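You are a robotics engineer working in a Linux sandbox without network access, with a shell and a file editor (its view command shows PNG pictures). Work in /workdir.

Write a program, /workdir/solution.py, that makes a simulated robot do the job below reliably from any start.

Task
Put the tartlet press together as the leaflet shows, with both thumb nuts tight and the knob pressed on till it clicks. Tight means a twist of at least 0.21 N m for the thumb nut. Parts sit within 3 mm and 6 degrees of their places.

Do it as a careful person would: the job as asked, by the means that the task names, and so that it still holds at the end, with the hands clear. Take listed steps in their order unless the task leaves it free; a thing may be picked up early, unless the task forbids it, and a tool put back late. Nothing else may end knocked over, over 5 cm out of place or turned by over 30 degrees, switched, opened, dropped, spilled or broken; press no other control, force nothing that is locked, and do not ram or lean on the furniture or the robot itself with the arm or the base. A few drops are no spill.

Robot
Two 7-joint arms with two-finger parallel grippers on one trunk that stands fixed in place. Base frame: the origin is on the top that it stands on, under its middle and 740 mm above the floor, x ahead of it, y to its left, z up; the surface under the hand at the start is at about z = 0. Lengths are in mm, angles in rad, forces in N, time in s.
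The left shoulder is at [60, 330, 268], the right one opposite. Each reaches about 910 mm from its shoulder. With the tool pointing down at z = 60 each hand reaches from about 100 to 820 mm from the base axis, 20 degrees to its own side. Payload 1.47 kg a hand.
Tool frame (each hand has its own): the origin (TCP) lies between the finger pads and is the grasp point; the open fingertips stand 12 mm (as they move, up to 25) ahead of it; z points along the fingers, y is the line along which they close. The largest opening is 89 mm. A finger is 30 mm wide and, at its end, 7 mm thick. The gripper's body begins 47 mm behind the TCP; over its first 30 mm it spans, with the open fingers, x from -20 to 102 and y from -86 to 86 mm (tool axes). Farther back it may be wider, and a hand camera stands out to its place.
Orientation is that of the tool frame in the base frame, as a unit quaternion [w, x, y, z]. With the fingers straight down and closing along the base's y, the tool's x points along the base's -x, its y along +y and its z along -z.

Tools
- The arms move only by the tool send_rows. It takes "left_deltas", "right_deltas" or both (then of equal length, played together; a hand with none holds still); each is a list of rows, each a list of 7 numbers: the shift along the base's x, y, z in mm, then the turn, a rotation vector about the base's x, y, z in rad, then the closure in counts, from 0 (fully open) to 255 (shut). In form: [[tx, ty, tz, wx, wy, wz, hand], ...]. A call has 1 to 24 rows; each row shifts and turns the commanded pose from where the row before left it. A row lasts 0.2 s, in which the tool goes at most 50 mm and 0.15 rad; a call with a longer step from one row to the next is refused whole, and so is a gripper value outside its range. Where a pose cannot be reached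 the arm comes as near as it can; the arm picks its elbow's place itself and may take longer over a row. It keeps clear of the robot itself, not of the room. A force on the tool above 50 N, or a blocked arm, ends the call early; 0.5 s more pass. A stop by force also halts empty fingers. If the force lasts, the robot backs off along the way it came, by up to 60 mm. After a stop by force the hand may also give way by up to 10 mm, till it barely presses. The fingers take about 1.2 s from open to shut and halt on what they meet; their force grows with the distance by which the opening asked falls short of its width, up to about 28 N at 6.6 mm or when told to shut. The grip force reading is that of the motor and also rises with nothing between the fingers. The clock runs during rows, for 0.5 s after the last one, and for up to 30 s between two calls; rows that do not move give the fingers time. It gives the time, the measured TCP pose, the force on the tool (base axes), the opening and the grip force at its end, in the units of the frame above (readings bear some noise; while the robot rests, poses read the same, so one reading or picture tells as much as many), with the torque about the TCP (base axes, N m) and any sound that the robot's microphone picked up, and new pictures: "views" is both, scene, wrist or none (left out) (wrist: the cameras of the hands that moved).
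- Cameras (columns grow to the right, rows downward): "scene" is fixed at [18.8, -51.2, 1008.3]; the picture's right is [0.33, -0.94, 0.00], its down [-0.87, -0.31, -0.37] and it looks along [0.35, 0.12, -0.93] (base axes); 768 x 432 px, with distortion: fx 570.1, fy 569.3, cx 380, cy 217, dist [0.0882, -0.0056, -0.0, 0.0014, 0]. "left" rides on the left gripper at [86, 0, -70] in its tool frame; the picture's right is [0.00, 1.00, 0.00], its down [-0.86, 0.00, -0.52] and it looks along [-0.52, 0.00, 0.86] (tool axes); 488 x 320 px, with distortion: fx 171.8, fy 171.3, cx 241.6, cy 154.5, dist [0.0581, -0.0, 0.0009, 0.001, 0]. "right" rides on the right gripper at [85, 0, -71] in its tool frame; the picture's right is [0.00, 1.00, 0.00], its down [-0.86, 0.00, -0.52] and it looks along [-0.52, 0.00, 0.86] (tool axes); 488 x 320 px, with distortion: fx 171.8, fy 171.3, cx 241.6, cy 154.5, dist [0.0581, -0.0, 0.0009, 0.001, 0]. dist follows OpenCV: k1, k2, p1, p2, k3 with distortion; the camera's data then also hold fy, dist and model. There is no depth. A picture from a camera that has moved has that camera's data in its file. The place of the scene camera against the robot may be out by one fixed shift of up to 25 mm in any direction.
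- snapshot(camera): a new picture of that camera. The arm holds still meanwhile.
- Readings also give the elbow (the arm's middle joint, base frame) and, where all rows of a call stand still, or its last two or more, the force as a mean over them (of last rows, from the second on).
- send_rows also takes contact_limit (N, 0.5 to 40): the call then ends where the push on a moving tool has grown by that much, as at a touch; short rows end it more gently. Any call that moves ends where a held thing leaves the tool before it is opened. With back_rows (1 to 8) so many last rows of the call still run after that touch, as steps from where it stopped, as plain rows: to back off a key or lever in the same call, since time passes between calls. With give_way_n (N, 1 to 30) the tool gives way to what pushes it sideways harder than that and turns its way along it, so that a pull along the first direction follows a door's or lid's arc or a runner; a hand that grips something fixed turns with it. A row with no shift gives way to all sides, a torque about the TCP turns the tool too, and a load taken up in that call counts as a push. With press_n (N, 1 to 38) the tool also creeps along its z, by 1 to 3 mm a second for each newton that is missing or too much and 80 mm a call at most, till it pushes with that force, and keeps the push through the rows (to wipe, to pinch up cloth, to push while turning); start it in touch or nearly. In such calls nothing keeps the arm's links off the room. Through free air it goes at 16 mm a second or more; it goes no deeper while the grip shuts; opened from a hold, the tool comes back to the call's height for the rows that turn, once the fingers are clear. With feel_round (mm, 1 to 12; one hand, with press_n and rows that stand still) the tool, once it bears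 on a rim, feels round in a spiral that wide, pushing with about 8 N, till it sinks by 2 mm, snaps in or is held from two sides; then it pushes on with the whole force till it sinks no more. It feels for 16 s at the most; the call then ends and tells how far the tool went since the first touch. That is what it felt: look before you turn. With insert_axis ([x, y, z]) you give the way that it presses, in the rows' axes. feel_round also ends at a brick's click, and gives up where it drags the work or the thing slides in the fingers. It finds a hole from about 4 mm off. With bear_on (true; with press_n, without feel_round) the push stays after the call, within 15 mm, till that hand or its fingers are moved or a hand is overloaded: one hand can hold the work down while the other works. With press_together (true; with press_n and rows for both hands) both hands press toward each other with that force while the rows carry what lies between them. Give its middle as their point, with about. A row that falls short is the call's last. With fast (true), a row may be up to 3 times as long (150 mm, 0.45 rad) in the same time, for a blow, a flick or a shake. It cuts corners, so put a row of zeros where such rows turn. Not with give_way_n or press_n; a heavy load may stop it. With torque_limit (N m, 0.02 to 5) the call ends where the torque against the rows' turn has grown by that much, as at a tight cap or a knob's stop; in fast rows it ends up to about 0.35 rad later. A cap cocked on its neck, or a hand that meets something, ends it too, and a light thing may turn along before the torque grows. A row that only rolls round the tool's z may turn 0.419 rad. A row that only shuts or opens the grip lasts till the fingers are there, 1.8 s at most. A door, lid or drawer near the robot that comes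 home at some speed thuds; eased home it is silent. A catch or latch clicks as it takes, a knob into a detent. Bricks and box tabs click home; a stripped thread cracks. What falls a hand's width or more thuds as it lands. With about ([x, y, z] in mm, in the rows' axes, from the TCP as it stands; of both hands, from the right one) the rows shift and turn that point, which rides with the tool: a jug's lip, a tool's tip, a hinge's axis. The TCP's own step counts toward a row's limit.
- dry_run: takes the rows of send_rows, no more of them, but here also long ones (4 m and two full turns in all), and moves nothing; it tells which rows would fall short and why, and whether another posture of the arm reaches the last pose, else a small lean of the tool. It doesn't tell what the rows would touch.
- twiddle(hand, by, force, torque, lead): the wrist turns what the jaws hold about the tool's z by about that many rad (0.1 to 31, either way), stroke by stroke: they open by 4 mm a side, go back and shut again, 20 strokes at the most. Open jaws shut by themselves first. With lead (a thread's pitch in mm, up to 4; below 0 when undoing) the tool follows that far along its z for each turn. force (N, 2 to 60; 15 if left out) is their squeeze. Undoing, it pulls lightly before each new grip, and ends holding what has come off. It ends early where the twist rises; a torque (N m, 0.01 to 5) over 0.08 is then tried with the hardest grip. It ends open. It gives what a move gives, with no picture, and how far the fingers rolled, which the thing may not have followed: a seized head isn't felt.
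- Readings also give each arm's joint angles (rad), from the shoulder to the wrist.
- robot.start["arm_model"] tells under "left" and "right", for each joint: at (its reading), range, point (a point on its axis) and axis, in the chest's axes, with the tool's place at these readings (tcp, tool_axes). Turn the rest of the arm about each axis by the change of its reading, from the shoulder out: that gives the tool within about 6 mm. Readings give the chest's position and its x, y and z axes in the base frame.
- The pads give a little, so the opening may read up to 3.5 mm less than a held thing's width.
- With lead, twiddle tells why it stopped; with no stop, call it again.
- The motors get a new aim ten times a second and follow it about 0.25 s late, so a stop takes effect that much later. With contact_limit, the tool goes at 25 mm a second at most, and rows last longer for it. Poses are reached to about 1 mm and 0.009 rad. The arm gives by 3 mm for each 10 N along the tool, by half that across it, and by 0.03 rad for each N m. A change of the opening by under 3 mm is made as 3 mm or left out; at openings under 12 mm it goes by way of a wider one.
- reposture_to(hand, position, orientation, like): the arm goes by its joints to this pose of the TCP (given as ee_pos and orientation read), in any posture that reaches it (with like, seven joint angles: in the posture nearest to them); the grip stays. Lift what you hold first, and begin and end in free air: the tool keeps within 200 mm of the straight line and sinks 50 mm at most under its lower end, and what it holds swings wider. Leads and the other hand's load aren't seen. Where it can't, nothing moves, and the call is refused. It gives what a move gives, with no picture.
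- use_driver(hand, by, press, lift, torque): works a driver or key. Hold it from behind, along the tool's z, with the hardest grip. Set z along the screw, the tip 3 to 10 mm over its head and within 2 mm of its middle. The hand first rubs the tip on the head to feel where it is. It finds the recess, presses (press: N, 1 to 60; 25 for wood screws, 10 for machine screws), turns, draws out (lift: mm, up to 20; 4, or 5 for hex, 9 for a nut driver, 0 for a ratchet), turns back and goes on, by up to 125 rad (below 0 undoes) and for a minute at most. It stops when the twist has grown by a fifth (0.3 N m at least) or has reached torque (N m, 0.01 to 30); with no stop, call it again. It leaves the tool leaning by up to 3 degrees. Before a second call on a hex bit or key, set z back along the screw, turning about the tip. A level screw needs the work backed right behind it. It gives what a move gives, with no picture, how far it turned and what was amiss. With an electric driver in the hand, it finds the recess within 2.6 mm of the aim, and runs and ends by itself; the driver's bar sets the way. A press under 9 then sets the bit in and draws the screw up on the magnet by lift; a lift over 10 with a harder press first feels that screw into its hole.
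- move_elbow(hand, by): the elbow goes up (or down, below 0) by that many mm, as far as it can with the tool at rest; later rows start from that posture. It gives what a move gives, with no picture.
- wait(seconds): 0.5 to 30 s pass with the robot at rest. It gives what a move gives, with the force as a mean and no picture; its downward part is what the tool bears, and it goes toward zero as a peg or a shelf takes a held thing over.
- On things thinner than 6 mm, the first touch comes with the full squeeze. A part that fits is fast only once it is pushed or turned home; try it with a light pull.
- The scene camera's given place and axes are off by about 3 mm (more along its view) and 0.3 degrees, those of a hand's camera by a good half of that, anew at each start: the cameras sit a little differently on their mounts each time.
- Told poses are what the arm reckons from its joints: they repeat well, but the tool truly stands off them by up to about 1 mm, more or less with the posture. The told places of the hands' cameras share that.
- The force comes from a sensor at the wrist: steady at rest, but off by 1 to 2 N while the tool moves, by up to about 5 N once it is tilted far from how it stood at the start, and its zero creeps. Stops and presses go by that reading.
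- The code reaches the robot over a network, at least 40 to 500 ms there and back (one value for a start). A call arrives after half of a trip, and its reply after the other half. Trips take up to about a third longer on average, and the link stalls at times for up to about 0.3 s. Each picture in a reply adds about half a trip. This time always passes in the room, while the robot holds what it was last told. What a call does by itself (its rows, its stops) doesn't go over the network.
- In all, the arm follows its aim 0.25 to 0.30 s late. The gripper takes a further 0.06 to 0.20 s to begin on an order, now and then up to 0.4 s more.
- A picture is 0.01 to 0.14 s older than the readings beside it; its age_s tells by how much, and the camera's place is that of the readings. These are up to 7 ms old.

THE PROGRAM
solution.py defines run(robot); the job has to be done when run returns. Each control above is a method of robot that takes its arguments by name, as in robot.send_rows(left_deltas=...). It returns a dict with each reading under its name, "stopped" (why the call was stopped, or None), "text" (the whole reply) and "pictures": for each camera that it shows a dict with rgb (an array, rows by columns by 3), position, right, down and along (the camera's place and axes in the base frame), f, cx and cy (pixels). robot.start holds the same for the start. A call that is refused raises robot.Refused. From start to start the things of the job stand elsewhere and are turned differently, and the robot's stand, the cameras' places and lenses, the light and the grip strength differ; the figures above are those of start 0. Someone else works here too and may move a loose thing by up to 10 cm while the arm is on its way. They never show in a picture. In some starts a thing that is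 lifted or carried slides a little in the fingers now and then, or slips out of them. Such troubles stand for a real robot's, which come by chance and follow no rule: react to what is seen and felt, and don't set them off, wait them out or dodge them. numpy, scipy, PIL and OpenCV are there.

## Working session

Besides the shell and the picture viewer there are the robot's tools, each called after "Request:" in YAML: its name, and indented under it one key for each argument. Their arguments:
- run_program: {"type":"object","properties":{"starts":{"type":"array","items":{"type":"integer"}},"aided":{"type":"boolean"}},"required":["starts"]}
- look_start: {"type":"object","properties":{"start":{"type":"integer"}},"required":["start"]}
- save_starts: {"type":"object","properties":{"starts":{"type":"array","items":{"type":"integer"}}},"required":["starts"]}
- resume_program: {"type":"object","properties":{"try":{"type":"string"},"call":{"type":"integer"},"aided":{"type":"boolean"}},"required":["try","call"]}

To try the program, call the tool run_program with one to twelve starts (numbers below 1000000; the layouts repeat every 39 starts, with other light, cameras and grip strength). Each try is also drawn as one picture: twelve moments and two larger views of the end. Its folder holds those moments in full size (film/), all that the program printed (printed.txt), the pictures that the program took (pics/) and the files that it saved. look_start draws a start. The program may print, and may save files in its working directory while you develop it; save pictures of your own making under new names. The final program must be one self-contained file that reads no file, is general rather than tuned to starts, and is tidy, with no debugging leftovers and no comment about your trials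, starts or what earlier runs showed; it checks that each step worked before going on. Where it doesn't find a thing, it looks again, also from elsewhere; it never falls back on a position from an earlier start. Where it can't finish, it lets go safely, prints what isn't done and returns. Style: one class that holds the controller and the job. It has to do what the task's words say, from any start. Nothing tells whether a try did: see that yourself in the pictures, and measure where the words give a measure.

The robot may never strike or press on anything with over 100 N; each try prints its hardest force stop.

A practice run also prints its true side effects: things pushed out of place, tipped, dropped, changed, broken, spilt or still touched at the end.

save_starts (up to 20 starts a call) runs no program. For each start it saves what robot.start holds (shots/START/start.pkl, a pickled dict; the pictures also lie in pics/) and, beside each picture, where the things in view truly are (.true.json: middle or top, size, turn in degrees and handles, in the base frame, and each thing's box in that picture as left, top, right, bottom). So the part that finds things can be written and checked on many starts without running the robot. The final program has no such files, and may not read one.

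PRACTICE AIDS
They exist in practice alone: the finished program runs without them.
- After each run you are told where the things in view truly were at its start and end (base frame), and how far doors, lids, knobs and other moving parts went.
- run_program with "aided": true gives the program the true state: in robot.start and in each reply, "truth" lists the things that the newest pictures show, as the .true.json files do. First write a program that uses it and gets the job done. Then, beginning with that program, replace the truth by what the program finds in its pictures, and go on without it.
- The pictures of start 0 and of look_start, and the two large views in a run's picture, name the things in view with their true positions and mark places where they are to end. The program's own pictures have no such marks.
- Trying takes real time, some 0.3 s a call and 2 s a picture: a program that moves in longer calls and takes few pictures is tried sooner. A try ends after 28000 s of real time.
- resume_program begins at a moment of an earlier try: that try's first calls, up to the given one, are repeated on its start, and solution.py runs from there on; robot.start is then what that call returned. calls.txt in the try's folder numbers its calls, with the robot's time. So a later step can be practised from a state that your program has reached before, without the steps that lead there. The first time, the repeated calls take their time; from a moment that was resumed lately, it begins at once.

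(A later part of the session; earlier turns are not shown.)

Request:
run_program:
  starts: [402,403,404,405,406,407,408,409,410,411,412,413]
  aided: true

```text
start 402: the program ran to its end; ended at 831 s after 501 calls; force stops 0; side effects: none; picture: runs/025_start402/film.png
truly, at the start (base frame, mm): tartlet press base middle [302.0, 121.0, 67.0], turned -5.0 degrees; press die middle [119.0, 194.0, 12.0], turned -178.0 degrees; fluted tartlet tin middle [395.0, 236.0, 11.0], turned -9.0 degrees; press punch middle [391.0, 489.0, 58.0], turned 140.0 degrees; spacer sleeve middle [181.0, 530.0, 52.0], turned -59.0 degrees; spacer sleeve middle [223.0, 461.0, 52.0], turned -59.0 degrees; press bridge middle [417.0, -58.0, 8.0], turned -173.0 degrees; guide bush middle [439.0, -147.0, 12.0], turned 177.0 degrees; stop ring middle [231.0, -31.0, 5.0], turned 175.0 degrees; thumb nut middle [188.0, 268.0, 7.0], turned -41.0 degrees; thumb nut middle [271.0, -133.0, 7.0], turned -22.0 degrees; palm knob middle [82.0, 60.0, 18.0], turned 65.0 degrees; leaflet middle [592.0, 279.0, 133.0], turned -98.0 degrees; peg rack middle [202.0, 496.0, 17.0], turned -59.0 degrees
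truly, at the end (base frame, mm): tartlet press base middle [302.0, 120.0, 67.0], turned -5.0 degrees; press die middle [303.0, 120.0, 33.0], turned 74.0 degrees; fluted tartlet tin middle [303.0, 121.0, 44.0], turned -40.0 degrees; press punch middle [303.0, 120.0, 93.0], turned 54.0 degrees; spacer sleeve middle [241.0, 126.0, 61.0], turned 25.0 degrees; press bridge middle [302.0, 120.0, 109.0], turned 175.0 degrees; guide bush middle [303.0, 120.0, 117.0], turned 177.0 degrees; stop ring middle [303.0, 120.0, 134.0], turned -153.0 degrees; thumb nut middle [364.0, 114.0, 124.0], turned 91.0 degrees; thumb nut middle [240.0, 126.0, 124.0], turned -46.0 degrees; palm knob middle [303.0, 120.0, 157.0], turned 7.0 degrees

start 403: the program ran to its end; ended at 767 s after 465 calls; force stops 0; side effects: none; picture: runs/025_start403/film.png
truly, at the start (base frame, mm): tartlet press base middle [409.0, -213.0, 67.0], turned 46.0 degrees; press die middle [283.0, 95.0, 12.0], turned 179.0 degrees; fluted tartlet tin middle [429.0, 106.0, 11.0], turned -140.0 degrees; press punch middle [422.0, 233.0, 58.0], turned 29.0 degrees; spacer sleeve middle [111.0, 175.0, 52.0], turned -72.0 degrees; spacer sleeve middle [135.0, 98.0, 52.0], turned -72.0 degrees; press bridge middle [148.0, -244.0, 8.0], turned 98.0 degrees; guide bush middle [306.0, -420.0, 12.0], turned -66.0 degrees; stop ring middle [245.0, -497.0, 5.0], turned 61.0 degrees; thumb nut middle [239.0, -252.0, 7.0], turned 147.0 degrees; thumb nut middle [287.0, -22.0, 7.0], turned -94.0 degrees; leaflet middle [601.0, 139.0, 133.0], turned -94.0 degrees
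truly, at the end (base frame, mm): tartlet press base middle [409.0, -212.0, 67.0], turned 46.0 degrees; press die middle [408.0, -212.0, 33.0], turned 119.0 degrees; fluted tartlet tin middle [408.0, -211.0, 44.0], turned 70.0 degrees; press punch middle [408.0, -211.0, 93.0], turned -45.0 degrees; spacer sleeve middle [366.0, -257.0, 61.0], turned -159.0 degrees; spacer sleeve middle [452.0, -168.0, 61.0], turned -142.0 degrees; press bridge middle [408.0, -212.0, 109.0], turned 46.0 degrees; guide bush middle [408.0, -212.0, 117.0], turned -54.0 degrees; thumb nut middle [452.0, -168.0, 124.0], turned 125.0 degrees; thumb nut middle [365.0, -256.0, 124.0], turned -75.0 degrees; palm knob middle [408.0, -211.0, 157.0], turned -103.0 degrees

start 404: the program ran to its end; ended at 695 s after 446 calls; force stops 0; side effects: none; picture: runs/025_start404/film.png
truly, at the start (base frame, mm): tartlet press base middle [328.0, 213.0, 67.0], turned -85.0 degrees; press die middle [438.0, 415.0, 12.0], turned -43.0 degrees; fluted tartlet tin middle [198.0, 94.0, 11.0], turned -67.0 degrees; press punch middle [458.0, 323.0, 58.0], turned 7.0 degrees; spacer sleeve middle [290.0, 470.0, 52.0], turned -94.0 degrees; spacer sleeve middle [285.0, 390.0, 52.0], turned -94.0 degrees; press bridge middle [326.0, -35.0, 8.0], turned -52.0 degrees; guide bush middle [252.0, -188.0, 12.0], turned -101.0 degrees; stop ring middle [105.0, -60.0, 5.0], turned -96.0 degrees; thumb nut middle [340.0, -168.0, 7.0], turned 108.0 degrees; thumb nut middle [373.0, -274.0, 7.0], turned -76.0 degrees; palm knob middle [568.0, 44.0, 18.0], turned -154.0 degrees; leaflet middle [638.0, 341.0, 133.0], turned -86.0 degrees; peg rack middle [288.0, 430.0, 17.0], turned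 -94.0 degrees
truly, at the end (base frame, mm): tartlet press base middle [328.0, 213.0, 67.0], turned -85.0 degrees; press die middle [329.0, 213.0, 33.0], turned -57.0 degrees; fluted tartlet tin middle [329.0, 213.0, 44.0], turned -65.0 degrees; press punch middle [329.0, 212.0, 93.0], turned 7.0 degrees; spacer sleeve middle [333.0, 151.0, 61.0], turned -91.0 degrees; spacer sleeve middle [323.0, 274.0, 61.0], turned -89.0 degrees; press bridge middle [329.0, 213.0, 109.0], turned -86.0 degrees; guide bush middle [329.0, 212.0, 117.0], turned 17.0 degrees; stop ring middle [329.0, 212.0, 134.0], turned -22.0 degrees; thumb nut middle [333.0, 151.0, 124.0], turned 40.0 degrees; thumb nut middle [323.0, 275.0, 124.0], turned -69.0 degrees; palm knob middle [329.0, 212.0, 157.0], turned -124.0 degrees

start 405: the program ran to its end; ended at 762 s after 528 calls; force stops 0; side effects: none; picture: runs/025_start405/film.png
truly, at the start (base frame, mm): tartlet press base middle [283.0, 184.0, 67.0], turned -147.0 degrees; press die middle [196.0, 358.0, 12.0], turned 73.0 degrees; fluted tartlet tin middle [386.0, 79.0, 11.0], turned -16.0 degrees; press punch middle [539.0, 297.0, 58.0], turned -110.0 degrees; spacer sleeve middle [431.0, 502.0, 52.0], turned -114.0 degrees; spacer sleeve middle [398.0, 429.0, 52.0], turned -114.0 degrees; press bridge middle [308.0, -66.0, 8.0], turned -138.0 degrees; guide bush middle [213.0, -58.0, 12.0], turned 65.0 degrees; stop ring middle [153.0, 48.0, 5.0], turned 117.0 degrees; thumb nut middle [119.0, 116.0, 7.0], turned -141.0 degrees; thumb nut middle [77.0, -133.0, 7.0], turned -1.0 degrees; palm knob middle [76.0, 65.0, 18.0], turned -90.0 degrees; leaflet middle [635.0, 58.0, 133.0], turned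 -132.0 degrees; peg rack middle [415.0, 465.0, 17.0], turned -114.0 degrees
truly, at the end (base frame, mm): tartlet press base middle [283.0, 184.0, 67.0], turned -147.0 degrees; press die middle [282.0, 184.0, 33.0], turned -92.0 degrees; fluted tartlet tin middle [282.0, 184.0, 44.0], turned 97.0 degrees; press punch middle [282.0, 185.0, 93.0], turned -126.0 degrees; spacer sleeve middle [335.0, 218.0, 61.0], turned 155.0 degrees; press bridge middle [282.0, 184.0, 109.0], turned -147.0 degrees; guide bush middle [282.0, 185.0, 117.0], turned 171.0 degrees; stop ring middle [282.0, 185.0, 134.0], turned 133.0 degrees; thumb nut middle [335.0, 218.0, 124.0], turned -44.0 degrees; thumb nut middle [230.0, 150.0, 124.0], turned 39.0 degrees; palm knob middle [282.0, 185.0, 157.0], turned -90.0 degrees
tin: the part slipped out of the fingers
bush: the bush is not where it was

start 406: the program ran to its end; ended at 818 s after 451 calls; force stops 0; side effects: none; picture: runs/025_start406/film.png
truly, at the start (base frame, mm): tartlet press base middle [301.0, 186.0, 67.0], turned -128.0 degrees; press die middle [193.0, 280.0, 12.0], turned 98.0 degrees; fluted tartlet tin middle [495.0, 205.0, 11.0], turned -67.0 degrees; press punch middle [318.0, 444.0, 58.0], turned 112.0 degrees; spacer sleeve middle [545.0, 457.0, 52.0], turned -124.0 degrees; spacer sleeve middle [501.0, 390.0, 52.0], turned -124.0 degrees; press bridge middle [142.0, -24.0, 8.0], turned -132.0 degrees; guide bush middle [364.0, 98.0, 12.0], turned 153.0 degrees; stop ring middle [125.0, 50.0, 5.0], turned 164.0 degrees; thumb nut middle [198.0, -193.0, 7.0], turned -177.0 degrees; thumb nut middle [407.0, 37.0, 7.0], turned 144.0 degrees; palm knob middle [121.0,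 172.0, 18.0], turned -82.0 degrees; peg rack middle [523.0, 424.0, 17.0], turned -124.0 degrees; leaflet middle [682.0, 68.0, 133.0], turned -138.0 degrees
truly, at the end (base frame, mm): tartlet press base middle [301.0, 186.0, 67.0], turned -128.0 degrees; press die middle [302.0, 185.0, 33.0], turned 68.0 degrees; fluted tartlet tin middle [302.0, 185.0, 44.0], turned -157.0 degrees; press punch middle [303.0, 186.0, 93.0], turned 68.0 degrees; spacer sleeve middle [263.0, 137.0, 61.0], turned 177.0 degrees; spacer sleeve middle [340.0, 234.0, 61.0], turned -156.0 degrees; press bridge middle [302.0, 186.0, 109.0], turned -128.0 degrees; guide bush middle [302.0, 186.0, 117.0], turned -133.0 degrees; stop ring middle [302.0, 186.0, 134.0], turned -142.0 degrees; thumb nut middle [263.0, 137.0, 124.0], turned -149.0 degrees; thumb nut middle [340.0, 234.0, 124.0], turned -106.0 degrees; palm knob middle [303.0, 186.0, 157.0], turned -127.0 degrees

start 407: the program ran to its end; ended at 776 s after 490 calls; force stops 0; side effects: none; picture: runs/025_start407/film.png
truly, at the start (base frame, mm): tartlet press base middle [367.0, 96.0, 67.0], turned -32.0 degrees; press die middle [377.0, 331.0, 12.0], turned 128.0 degrees; fluted tartlet tin middle [167.0, 170.0, 11.0], turned -112.0 degrees; press punch middle [275.0, 457.0, 58.0], turned -8.0 degrees; spacer sleeve middle [192.0, 348.0, 52.0], turned -112.0 degrees; spacer sleeve middle [162.0, 274.0, 52.0], turned -112.0 degrees; press bridge middle [347.0, -165.0, 8.0], turned 98.0 degrees; guide bush middle [234.0, -75.0, 12.0], turned 71.0 degrees; stop ring middle [202.0, 64.0, 5.0], turned 174.0 degrees; thumb nut middle [205.0, 1.0, 7.0], turned -77.0 degrees; thumb nut middle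 [108.0, -68.0, 7.0], turned -88.0 degrees; palm knob middle [274.0, -164.0, 18.0], turned -63.0 degrees; leaflet middle [613.0, 167.0, 133.0], turned -96.0 degrees; peg rack middle [177.0, 311.0, 17.0], turned -112.0 degrees
truly, at the end (base frame, mm): tartlet press base middle [366.0, 96.0, 67.0], turned -32.0 degrees; press die middle [367.0, 96.0, 33.0], turned 128.0 degrees; fluted tartlet tin middle [367.0, 96.0, 44.0], turned -171.0 degrees; press punch middle [367.0, 95.0, 93.0], turned -25.0 degrees; spacer sleeve middle [313.0, 128.0, 61.0], turned 65.0 degrees; spacer sleeve middle [419.0, 63.0, 61.0], turned 118.0 degrees; press bridge middle [367.0, 95.0, 109.0], turned 148.0 degrees; guide bush middle [367.0, 95.0, 117.0], turned 56.0 degrees; stop ring middle [367.0, 95.0, 134.0], turned -111.0 degrees; thumb nut middle [314.0, 129.0, 124.0], turned -62.0 degrees; thumb nut middle [419.0, 63.0, 124.0], turned -53.0 degrees; palm knob middle [367.0, 95.0, 157.0], turned -4.0 degrees

start 408: the program ran to its end; ended at 865 s after 544 calls; force stops 0; side effects: none; picture: runs/025_start408/film.png
truly, at the start (base frame, mm): tartlet press base middle [144.0, 160.0, 67.0], turned -88.0 degrees; press die middle [292.0, 240.0, 12.0], turned 4.0 degrees; fluted tartlet tin middle [428.0, 529.0, 11.0], turned 149.0 degrees; press punch middle [362.0, 121.0, 58.0], turned -41.0 degrees; spacer sleeve middle [298.0, 552.0, 52.0], turned -118.0 degrees; spacer sleeve middle [260.0, 481.0, 52.0], turned -118.0 degrees; press bridge middle [368.0, -18.0, 8.0], turned -126.0 degrees; guide bush middle [281.0, 112.0, 12.0], turned 103.0 degrees; stop ring middle [217.0, 27.0, 5.0], turned 71.0 degrees; thumb nut middle [394.0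, 236.0, 7.0], turned -130.0 degrees; thumb nut middle [366.0, 379.0, 7.0], turned -66.0 degrees; palm knob middle [183.0, -154.0, 18.0], turned -33.0 degrees; peg rack middle [279.0, 517.0, 17.0], turned -118.0 degrees; leaflet middle [604.0, 328.0, 133.0], turned -94.0 degrees
truly, at the end (base frame, mm): tartlet press base middle [176.0, 145.0, 67.0], turned -83.0 degrees; press die middle [177.0, 145.0, 33.0], turned -16.0 degrees; fluted tartlet tin middle [177.0, 145.0, 44.0], turned -31.0 degrees; press punch middle [176.0, 145.0, 93.0], turned 48.0 degrees; spacer sleeve middle [169.0, 207.0, 61.0], turned 78.0 degrees; spacer sleeve middle [183.0, 83.0, 61.0], turned -164.0 degrees; press bridge middle [176.0, 145.0, 109.0], turned -83.0 degrees; guide bush middle [176.0, 145.0, 117.0], turned -164.0 degrees; stop ring middle [176.0, 145.0, 134.0], turned 100.0 degrees; thumb nut middle [169.0, 206.0, 124.0], turned 161.0 degrees; thumb nut middle [183.0, 83.0, 124.0], turned -117.0 degrees; palm knob middle [176.0, 145.0, 157.0], turned 26.0 degrees

start 409: the program ran to its end; ended at 1376 s after 762 calls; force stops 0; side effects: none; picture: runs/025_start409/film.png
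truly, at the start (base frame, mm): tartlet press base middle [296.0, 207.0, 67.0], turned -140.0 degrees; press die middle [310.0, 463.0, 12.0], turned 74.0 degrees; fluted tartlet tin middle [503.0, 282.0, 11.0], turned 125.0 degrees; press punch middle [575.0, 604.0, 58.0], turned 127.0 degrees; spacer sleeve middle [605.0, 479.0, 52.0], turned -136.0 degrees; spacer sleeve middle [547.0, 424.0, 52.0], turned -136.0 degrees; press bridge middle [157.0, -126.0, 8.0], turned -174.0 degrees; guide bush middle [75.0, 105.0, 12.0], turned -89.0 degrees; stop ring middle [163.0, 99.0, 5.0], turned -29.0 degrees; thumb nut middle [182.0, 259.0, 7.0], turned 78.0 degrees; thumb nut middle [265.0, 397.0, 7.0], turned 134.0 degrees; palm knob middle [378.0, 128.0, 18.0], turned 131.0 degrees; leaflet middle [554.0, 24.0, 133.0], turned -129.0 degrees; peg rack middle [576.0, 451.0, 17.0], turned -136.0 degrees
truly, at the end (base frame, mm): tartlet press base middle [296.0, 207.0, 67.0], turned -140.0 degrees; press die middle [296.0, 206.0, 33.0], turned 13.0 degrees; fluted tartlet tin middle [297.0, 207.0, 44.0], turned -175.0 degrees; press punch middle [297.0, 208.0, 93.0], turned 22.0 degrees; spacer sleeve middle [248.0, 168.0, 61.0], turned -176.0 degrees; spacer sleeve middle [343.0, 247.0, 61.0], turned -154.0 degrees; press bridge middle [296.0, 207.0, 109.0], turned -141.0 degrees; guide bush middle [297.0, 208.0, 117.0], turned 2.0 degrees; stop ring middle [297.0, 208.0, 134.0], turned -134.0 degrees; thumb nut middle [248.0, 167.0, 124.0], turned 84.0 degrees; thumb nut middle [343.0, 247.0, 124.0], turned -23.0 degrees; palm knob middle [297.0, 208.0, 157.0], turned 146.0 degrees
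nut 1: the part slipped out of the fingers
nut 1: stopped (left hand): the held thing left the tool; the commanded pose is now the measured one
nut 1: the nut is the wrong way up

start 410: the program ran to its end; ended at 703 s after 474 calls; force stops 0; side effects: none; picture: runs/025_start410/film.png
truly, at the start (base frame, mm): tartlet press base middle [338.0, 256.0, 67.0], turned 77.0 degrees; press die middle [334.0, 75.0, 12.0], turned 44.0 degrees; press punch middle [350.0, 414.0, 58.0], turned 4.0 degrees; spacer sleeve middle [188.0, 563.0, 52.0], turned -117.0 degrees; press bridge middle [176.0, -151.0, 8.0], turned -92.0 degrees; guide bush middle [61.0, 122.0, 12.0], turned -22.0 degrees; stop ring middle [264.0, 89.0, 5.0], turned -94.0 degrees; thumb nut middle [216.0, 152.0, 7.0], turned 48.0 degrees; thumb nut middle [182.0, 212.0, 7.0], turned -34.0 degrees; palm knob middle [202.0, 92.0, 18.0], turned -83.0 degrees; leaflet middle [544.0, 320.0, 133.0], turned -89.0 degrees; peg rack middle [170.0, 527.0, 17.0], turned -117.0 degrees
truly, at the end (base frame, mm): tartlet press base middle [338.0, 256.0, 67.0], turned 77.0 degrees; press die middle [339.0, 256.0, 33.0], turned 29.0 degrees; fluted tartlet tin middle [339.0, 257.0, 44.0], turned 169.0 degrees; press punch middle [340.0, 256.0, 93.0], turned -41.0 degrees; spacer sleeve middle [324.0, 195.0, 61.0], turned 154.0 degrees; spacer sleeve middle [352.0, 316.0, 61.0], turned 79.0 degrees; press bridge middle [339.0, 256.0, 109.0], turned -103.0 degrees; guide bush middle [339.0, 256.0, 117.0], turned 36.0 degrees; stop ring middle [339.0, 256.0, 134.0], turned -80.0 degrees; thumb nut middle [324.0, 196.0, 124.0], turned -157.0 degrees; thumb nut middle [352.0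, 317.0, 124.0], turned -57.0 degrees; palm knob middle [340.0, 256.0, 157.0], turned -38.0 degrees

start 411: the program ran to its end; ended at 1859 s after 1013 calls; force stops 0; side effects: none; picture: runs/025_start411/film.png
truly, at the start (base frame, mm): tartlet press base middle [237.0, 281.0, 67.0], turned 175.0 degrees; press die middle [211.0, 487.0, 12.0], turned -60.0 degrees; fluted tartlet tin middle [-53.0, 581.0, 11.0], turned -164.0 degrees; press punch middle [308.0, 533.0, 58.0], turned 108.0 degrees; spacer sleeve middle [161.0, 667.0, 52.0], turned -80.0 degrees; spacer sleeve middle [175.0, 588.0, 52.0], turned -80.0 degrees; press bridge middle [195.0, 18.0, 8.0], turned -79.0 degrees; guide bush middle [406.0, 98.0, 12.0], turned -108.0 degrees; stop ring middle [225.0, -111.0, 5.0], turned -105.0 degrees; thumb nut middle [279.0, 165.0, 7.0], turned 176.0 degrees; thumb nut middle [96.0, 113.0, 7.0], turned 154.0 degrees; palm knob middle [35.0, 119.0, 18.0], turned 71.0 degrees; peg rack middle [168.0, 628.0, 17.0], turned -80.0 degrees; leaflet middle [504.0, 438.0, 133.0], turned -87.0 degrees
truly, at the end (base frame, mm): tartlet press base middle [279.0, 270.0, 67.0], turned 172.0 degrees; press die middle [280.0, 270.0, 33.0], turned 162.0 degrees; fluted tartlet tin middle [280.0, 270.0, 44.0], turned 107.0 degrees; press punch middle [280.0, 270.0, 93.0], turned 63.0 degrees; spacer sleeve middle [218.0, 279.0, 61.0], turned 162.0 degrees; spacer sleeve middle [341.0, 263.0, 61.0], turned 126.0 degrees; press bridge middle [279.0, 270.0, 109.0], turned -8.0 degrees; guide bush middle [280.0, 270.0, 117.0], turned -82.0 degrees; stop ring middle [280.0, 270.0, 134.0], turned -76.0 degrees; thumb nut middle [341.0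, 262.0, 124.0], turned -2.0 degrees; thumb nut middle [218.0, 278.0, 124.0], turned -2.0 degrees; palm knob middle [280.0, 270.0, 157.0], turned 41.0 degrees
die: the part slipped out of the fingers
die: something is in the way of the hand
die: the part slipped out of the fingers
die: the die has moved
sleeve 1: the part slipped out of the fingers
nut 2: the part slipped out of the fingers
nut 2: the nut is the wrong way up
nut 2: the part slipped out of the fingers

start 412: the program ran to its end; ended at 1493 s after 786 calls; force stops 0; side effects: none; picture: runs/025_start412/film.png
truly, at the start (base frame, mm): tartlet press base middle [355.0, 201.0, 67.0], turned -133.0 degrees; press die middle [344.0, 367.0, 12.0], turned 111.0 degrees; fluted tartlet tin middle [561.0, 339.0, 11.0], turned 155.0 degrees; press punch middle [404.0, 529.0, 58.0], turned -172.0 degrees; spacer sleeve middle [554.0, 456.0, 52.0], turned -139.0 degrees; spacer sleeve middle [494.0, 403.0, 52.0], turned -139.0 degrees; press bridge middle [261.0, -231.0, 8.0], turned 131.0 degrees; guide bush middle [113.0, 91.0, 12.0], turned -71.0 degrees; stop ring middle [270.0, -133.0, 5.0], turned 33.0 degrees; thumb nut middle [429.0, 124.0, 7.0], turned 30.0 degrees; thumb nut middle [339.0, -64.0, 7.0], turned -26.0 degrees; palm knob middle [1.0, 120.0, 18.0], turned 102.0 degrees; peg rack middle [524.0, 429.0, 17.0], turned -139.0 degrees; leaflet middle [677.0, 116.0, 133.0], turned -129.0 degrees
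truly, at the end (base frame, mm): tartlet press base middle [355.0, 201.0, 67.0], turned -133.0 degrees; press die middle [355.0, 201.0, 33.0], turned 81.0 degrees; fluted tartlet tin middle [355.0, 202.0, 44.0], turned -176.0 degrees; press punch middle [355.0, 202.0, 93.0], turned -109.0 degrees; spacer sleeve middle [312.0, 157.0, 61.0], turned -171.0 degrees; spacer sleeve middle [397.0, 247.0, 61.0], turned -17.0 degrees; press bridge middle [355.0, 201.0, 109.0], turned -133.0 degrees; guide bush middle [355.0, 202.0, 117.0], turned -2.0 degrees; stop ring middle [355.0, 202.0, 134.0], turned 126.0 degrees; thumb nut middle [312.0, 156.0, 124.0], turned -60.0 degrees; thumb nut middle [397.0, 247.0, 124.0], turned -95.0 degrees; palm knob middle [355.0, 202.0, 157.0], turned 147.0 degrees
tin: the tin is not where it was
punch: the part slipped out of the fingers
sleeve 1: the part slipped out of the fingers
bush: the part slipped out of the fingers
ring: the part slipped out of the fingers

start 413: the program ran to its end; ended at 685 s after 485 calls; force stops 0; side effects: none; picture: runs/025_start413/film.png
truly, at the start (base frame, mm): tartlet press base middle [363.0, 313.0, 67.0], turned -178.0 degrees; press die middle [439.0, 443.0, 12.0], turned -73.0 degrees; fluted tartlet tin middle [187.0, 304.0, 11.0], turned 18.0 degrees; press punch middle [332.0, 469.0, 58.0], turned -33.0 degrees; spacer sleeve middle [211.0, 414.0, 52.0], turned -58.0 degrees; press bridge middle [353.0, -21.0, 8.0], turned 71.0 degrees; guide bush middle [292.0, 163.0, 12.0], turned -117.0 degrees; stop ring middle [181.0, 114.0, 5.0], turned -158.0 degrees; thumb nut middle [229.0, -24.0, 7.0], turned 153.0 degrees; thumb nut middle [234.0, 189.0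, 7.0], turned -105.0 degrees; palm knob middle [280.0, -184.0, 18.0], turned 27.0 degrees; leaflet middle [603.0, 231.0, 133.0], turned -88.0 degrees; peg rack middle [190.0, 448.0, 17.0], turned -58.0 degrees
truly, at the end (base frame, mm): tartlet press base middle [363.0, 313.0, 67.0], turned -178.0 degrees; press die middle [362.0, 313.0, 33.0], turned -73.0 degrees; fluted tartlet tin middle [362.0, 314.0, 44.0], turned -42.0 degrees; press punch middle [363.0, 314.0, 93.0], turned -63.0 degrees; spacer sleeve middle [301.0, 312.0, 61.0], turned 62.0 degrees; spacer sleeve middle [424.0, 315.0, 61.0], turned 177.0 degrees; press bridge middle [362.0, 314.0, 109.0], turned -178.0 degrees; guide bush middle [363.0, 314.0, 117.0], turned -132.0 degrees; stop ring middle [363.0, 314.0, 134.0], turned -131.0 degrees; thumb nut middle [301.0, 311.0, 124.0], turned -142.0 degrees; thumb nut middle [425.0, 315.0, 124.0], turned -99.0 degrees; palm knob middle [363.0, 314.0, 157.0], turned 72.0 degrees
```

```bash
cd /workdir; python tmp/sm.py '025*' | cut -c1-200 | grep -v SURVEY; python tmp/sm.py '025*' | grep SURVEY | awk '{print $2,$5,$(NF-1)}' | tr '\n' ';'; echo; awk '/>> take nut 1/{f=1} /HOME.*nut 1 True/{f=0} f' runs/025_start409/notes.txt | grep -v "plan \|check" | cut -c1-190 | head -50; echo; awk '/HOME.*die True/{exit} 1' runs/025_start411/notes.txt | grep -v "plan " | cut -c1-170 | head -60
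```

```text
025_start406 [500|52] HOME #51 nut 1 False 0.26 shown 0.95 true [-0.7 -0.8  0. ]
die 14 median 0.8 worst [(6.8, 'start411', '23'), (1.3, 'start411', '14'), (1.2, 'start406', '12')]
base 134 median 0.9 worst [(2.8, 'start411', '111'), (2.7, 'start411', '39'), (2.6, 'start411', '151')]
tin 12 median 0.5 worst [(1.6, 'start412', '33'), (1.4, 'start404', '16'), (0.9, 'start410', '18')]
punch 13 median 1.1 worst [(2.2, 'start402', '22'), (2.1, 'start412', '46'), (1.9, 'start407', '23')]
sleeve 28 median 0.6 worst [(2.3, 'start412', '68'), (1.6, 'start407', '35'), (1.3, 'start412', '61')]
bridge 12 median 0.6 worst [(1.6, 'start402', '40'), (1.1, 'start406', '42'), (1.1, 'start409', '52')]
nut 31 median 0.8 worst [(3.2, 'start411', '129'), (2.3, 'start409', '66'), (1.6, 'start411', '120')]
bush 13 median 0.6 worst [(1.8, 'start409', '116'), (1.4, 'start412', '114'), (1.3, 'start405', '72')]
ring 14 median 0.6 worst [(1.7, 'start408', '65'), (1.4, 'start409', '122'), (1.0, 'start408', '70')]
knob 14 median 1.2 worst [(2.0, 'start411', '155'), (1.5, 'start408', '76'), (1.5, 'start405', '89')]
{('bridge', np.True_): 0.72, ('bush', np.True_): 0.59, ('die', np.False_): 0.0, ('die', np.True_): 0.65, ('knob', np.True_): 0.63, ('nut', np.True_): 0.26, ('punch', np.True_): 0.74, ('ring', np.True_
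[28|9] 8 3.0;[38|9] 9 2.1;[36|9] 8 4.1;[36|11] 9 1.1;[49|14] 10 4.2;[33|11] 9 2.1;[34|9] 9 3.0;[148|33] 20 2.6;[53|13] 10 3.3;[48|16] 12 3.6;[121|33] 18 2.1;[36|10] 8 5.1;
[453|62] >> take nut 1
[478|66]     {'contact_limit': 4} [263.1 398.3  27.2] F [-0.9  0.3  0.3] w 45.5  
[484|67] >> fit nut 1
[489|69] REFUSED it found no way there; nothing moved left [0.76, -0.64, -0.66, 2.55, 1.75, -0.4, 0.06] [0.6, -0.65, -0.51, 2.65, 0.86, 0.4, 0.49]
[489|69] REFUSED it found no way there; nothing moved left [0.76, -0.64, -0.66, 2.55, 1.75, -0.4, 0.06] [0.76, -0.65, -0.6, 2.56, 1.24, -0.01, 0.37]
[494|69] TROUBLE fit the part slipped out of the fingers
[494|69] >> search nut 1
[495|69]     {} [514.5 225.9 361.8] F [-1.2  0.4  0.4] w 0.0 stopped (left hand): the held thing left the tool; the commanded pose is now the measured one {'heard': 'thud, thud', 'stopped (l
[495|69] TROUBLE search stopped (left hand): the held thing left the tool; the commanded pose is now the measured one
[495|69] >> search nut 1
[524|77] >> take nut 1
[549|78]     {'contact_limit': 4} [274.2 412.7  36.2] F [-0.7  0.3  0.7] w 47.4  
[556|79] >> fit nut 1
[556|79] >> set_down nut 1
[571|82]     {'contact_limit': 3} [289.1  40.3  26.5] F [-0.9 -0.2  0.4] w 28.9 stopped in row 12 (left hand): the force on the tool changed by as much as was asked; the commanded pose now l
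[576|82] >> search nut 1
[604|91] >> take nut 1
[636|98]     {'contact_limit': 4} [308.1  51.4  27. ] F [-0.7  0.4  0.4] w 46.2  
[644|98] >> fit nut 1
[658|101]     {'contact_limit': 4} [343.8 246.5 158. ] F [-0.8  1.8 -0.3] w 28.5 stopped in row 6 (left hand): the force on the tool changed by as much as was asked; the commanded pose now l
[674|102]     {'contact_limit': 4} [344.1 245.8 155.7] F [-3.2  1.8 -1.5] w 28.5  
[674|102] TROUBLE fit the nut is the wrong way up
[676|102] >> fit nut 1
[676|102] >> set_down nut 1
[676|102] HELD #78 nut moved [0.2 0.  2.9] tilt 179 | err [ 0.7 -0.1  1. ] true tilt 180
[683|105] HELD #79 nut moved [-0.5 -0.  -0.4] tilt 117 | err [-0.1  0.9 -0.6] true tilt 117
[688|105]     {'contact_limit': 3} [294.8  -3.4  26.6] F [-1.  -0.1  0.8] w 28.5 stopped in row 10 (left hand): the force on the tool changed by as much as was asked; the commanded pose now 
[692|105] >> search nut 1
[699|105] posture off left 0.24 [ 1.    0.03 -0.36  1.83  0.42  1.35 -1.8 ] [ 0.759  0.037 -0.113  1.827  0.41   1.351 -1.792]
[701|106] NOTE #80 nut 1 [308.   4.   0.] -> [324.  15.   0.] err [0.8, 0.1] tilt 0/180
[712|107] posture off left 0.26 [ 0.2  -0.01  0.63  2.13  0.26  1.36  0.12] [ 0.456 -0.003  0.377  2.124  0.262  1.36   0.117]
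[726|113] NOTE #83 nut 1 [324.  15.  14.] -> [323.  16.   0.] err [0.3, 0.9] tilt 0/180
[726|113] >> take nut 1
[754|119]     {'contact_limit': 4} [320.7  13.   30.5] F [-1.   0.1  0.1] w 46.2  
[762|120] >> fit nut 1
[762|120] >> set_down nut 1
[780|123]     {'contact_limit': 3} [299.3 -11.   24.9] F [-1.1  0.2  0.4] w 27.8 stopped in row 12 (left hand): the force on the tool changed by as much as was asked; the commanded pose now 
[783|123] >> search nut 1
[794|124] NOTE #89 nut 1 [308.   4.   0.] -> [305.   6.  14.] err [0.9, -0.9] tilt 90/90
[809|125] posture off left 0.15 [ 2.36  0.17 -0.83  2.1  -0.13  1.53  2.76] [ 2.217  0.148 -0.684  2.1   -0.152  1.532  2.786]
[822|130] NOTE #92 nut 1 [305.   6.  14.] -> [312.  20.  14.] err [0.0, 1.0] tilt 90/90
[822|130] >> take nut 1
[850|132]     {'contact_limit': 4} [309.   13.7  35.9] F [-1.1  0.5  0.6] w 46.2  
[858|132] >> fit nut 1
[858|132] >> set_down nut 1
[876|135]     {'contact_limit': 3} [325.3  13.6  24.5] F [-1.4  0.9  0.7] w 28.9 stopped in row 12 (left hand): the force on the tool changed by as much as was asked; the commanded pose now 
[879|135] >> search nut 1
[908|138] posture off left 0.19 [ 1.96  0.   -1.47  1.87 -0.12  1.42 -1.09] [ 1.765  0.01  -1.279  1.871 -0.119  1.422 -1.094]
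[928|142] >> take nut 1
[950|146]     {'contact_limit': 4} [308.6   5.   27.7] F [-0.9  0.6 -0.2] w 46.2  

[0|0] >> look_from_start
[48|16] SURVEY views 12 sheet (array([-0., -0.]), 0) missing [] errs {'base': np.float64(2.2), 'die': np.float64(1.1), 'tin': np.float64(1.7), 'nut 1': np.float64(2.2), '
[48|16] >> take die
[62|18]   check #12 die z 221 err [-0.2, -0.3] 
[67|18]   check #13 die z 75 err [-0.1, -0.3] 
[74|18]     {'contact_limit': 4} [211.2 485.4  29.7] F [-0.1 -0.4 -0.2] w 76.0  
[74|19]   check #14 die z 30 err [-0.2, -1.3] 
[82|19] >> fit die
[84|19]     {} [244.2 301.2 220.8] F [ 1.1 -0.4  0. ] w 24.8 stopped (left hand): the held thing left the tool; the commanded pose is now the measured one {'heard': 'thud
[84|19] TROUBLE fit the part slipped out of the fingers
[86|19] >> search die
[98|20] HOME #15 die False 0.0 shown 0.82 true [26.7 74.3 -8. ]
[126|26] NOTE #18 die [263. 357.  24.] -> [262. 356.   0.] err [-0.4, 2.2] tilt 0/31
[126|26] >> take die
[141|28]   check #19 die z 180 err [0.1, -2.9] tilt 0/31 
[141|28] TROUBLE take something is in the way of the hand
[143|28] >> take die
[154|29]   check #20 die z 221 err [0.7, 3.7] tilt 0/31 
[158|29]   check #21 die z 77 err [-1.9, 5.5] tilt 0/31 
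[160|29]   check #22 die z 77 err [-1.1, 7.4] tilt 0/31 
[167|29]     {'contact_limit': 4} [261.2 363.4  31.9] F [0.3 0.1 0.1] w 76.0  
[167|30]   check #23 die z 32 err [-2.8, 6.2] tilt 0/31 
[176|30] >> fit die
[176|30] >> set_down die
[176|30] HELD #24 die kept [0. 0. 0.] tilt 0 | err [-10.8  -0.    7.4] true tilt 30
[179|31] HELD #25 die kept [0. 0. 0.] tilt 0 | err [-9.9 -0.   7.2] true tilt 29
[185|31]     {'contact_limit': 3} [309.8  54.8  31.9] F [0.3 0.  0.2] w 57.6 stopped in row 10 (left hand): the force on the tool changed by as much as was asked; the com
[188|31] >> take die
[202|33]   check #26 die z 220 err [-1.3, -0.2] 
[207|33]   check #27 die z 75 err [-0.6, -0.5] 
[212|33]     {'contact_limit': 4} [303.9  44.   30.6] F [ 0.3  0.  -0.5] w 76.0  
[212|34]   check #28 die z 31 err [-0.1, -0.6] 
[218|34]     {} [303.3  44.7 173.1] F [ 0.1 -0.1 -0.8] w 6.1 stopped in row 7 (right hand): the held thing left the tool; the commanded pose is now the measured one {'sto
[218|34] TROUBLE take the part slipped out of the fingers
[220|34] >> search die
[256|40] NOTE #32 die [302.  47.  24.] -> [302.  44.   0.] err [-0.1, 0.4]
[256|40] >> take die
[272|41] posture off right 0.2 [ 1.2  -0.07 -0.2   2.14 -0.02  1.07 -0.04] [ 1.002 -0.07  -0.003  2.143 -0.003  1.07  -0.045]
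[273|42]   check #33 die z 220 err [-1.4, 0.3] 
[276|42] NOTE #34 die [301.  44.   0.] -> [351.  77.   0.] err [-1.2, 0.1]
[276|42] TROUBLE take the die has moved
[279|42] >> take die
[284|44]   check #35 die z 220 err [-1.7, 0.6] 
[289|45]   check #36 die z 75 err [-0.8, 0.6] 
[296|45]     {'contact_limit': 4} [350.9  77.4  29.7] F [ 0.1  0.  -0.4] w 75.6  
[296|45]   check #37 die z 30 err [-0.5, 0.1] 
[304|45] >> fit die
[308|45]   check #38 base z 221 err [-1.5, 2.5] yaw -0.4 
[310|46]   check #39 base z 68 err [-1.6, 2.2] yaw -0.2 
[316|46]     {'contact_limit': 4} [235.9 283.4  56.4] F [ 0.2 -1.5 -0.8] w 58.0 stopped in row 6 (right hand): the force on the tool changed by as much as was asked; the 
[318|46]     {'press_n': 6} [235.9 283.3  56.2] F [ 0.  -3.8  5.1] w 58.0  
[327|46]     {'feel_round': 5, 'press_n': 6} [235.3 283.4  52.5] F [ 0.2 -1.4  0.3] w 58.0 stopped in row 2 (right hand): it sank and bears again, or is held from two sid
[338|46]   check #40 base z 216 err [-0.4, 2.6] yaw 0.4 
```

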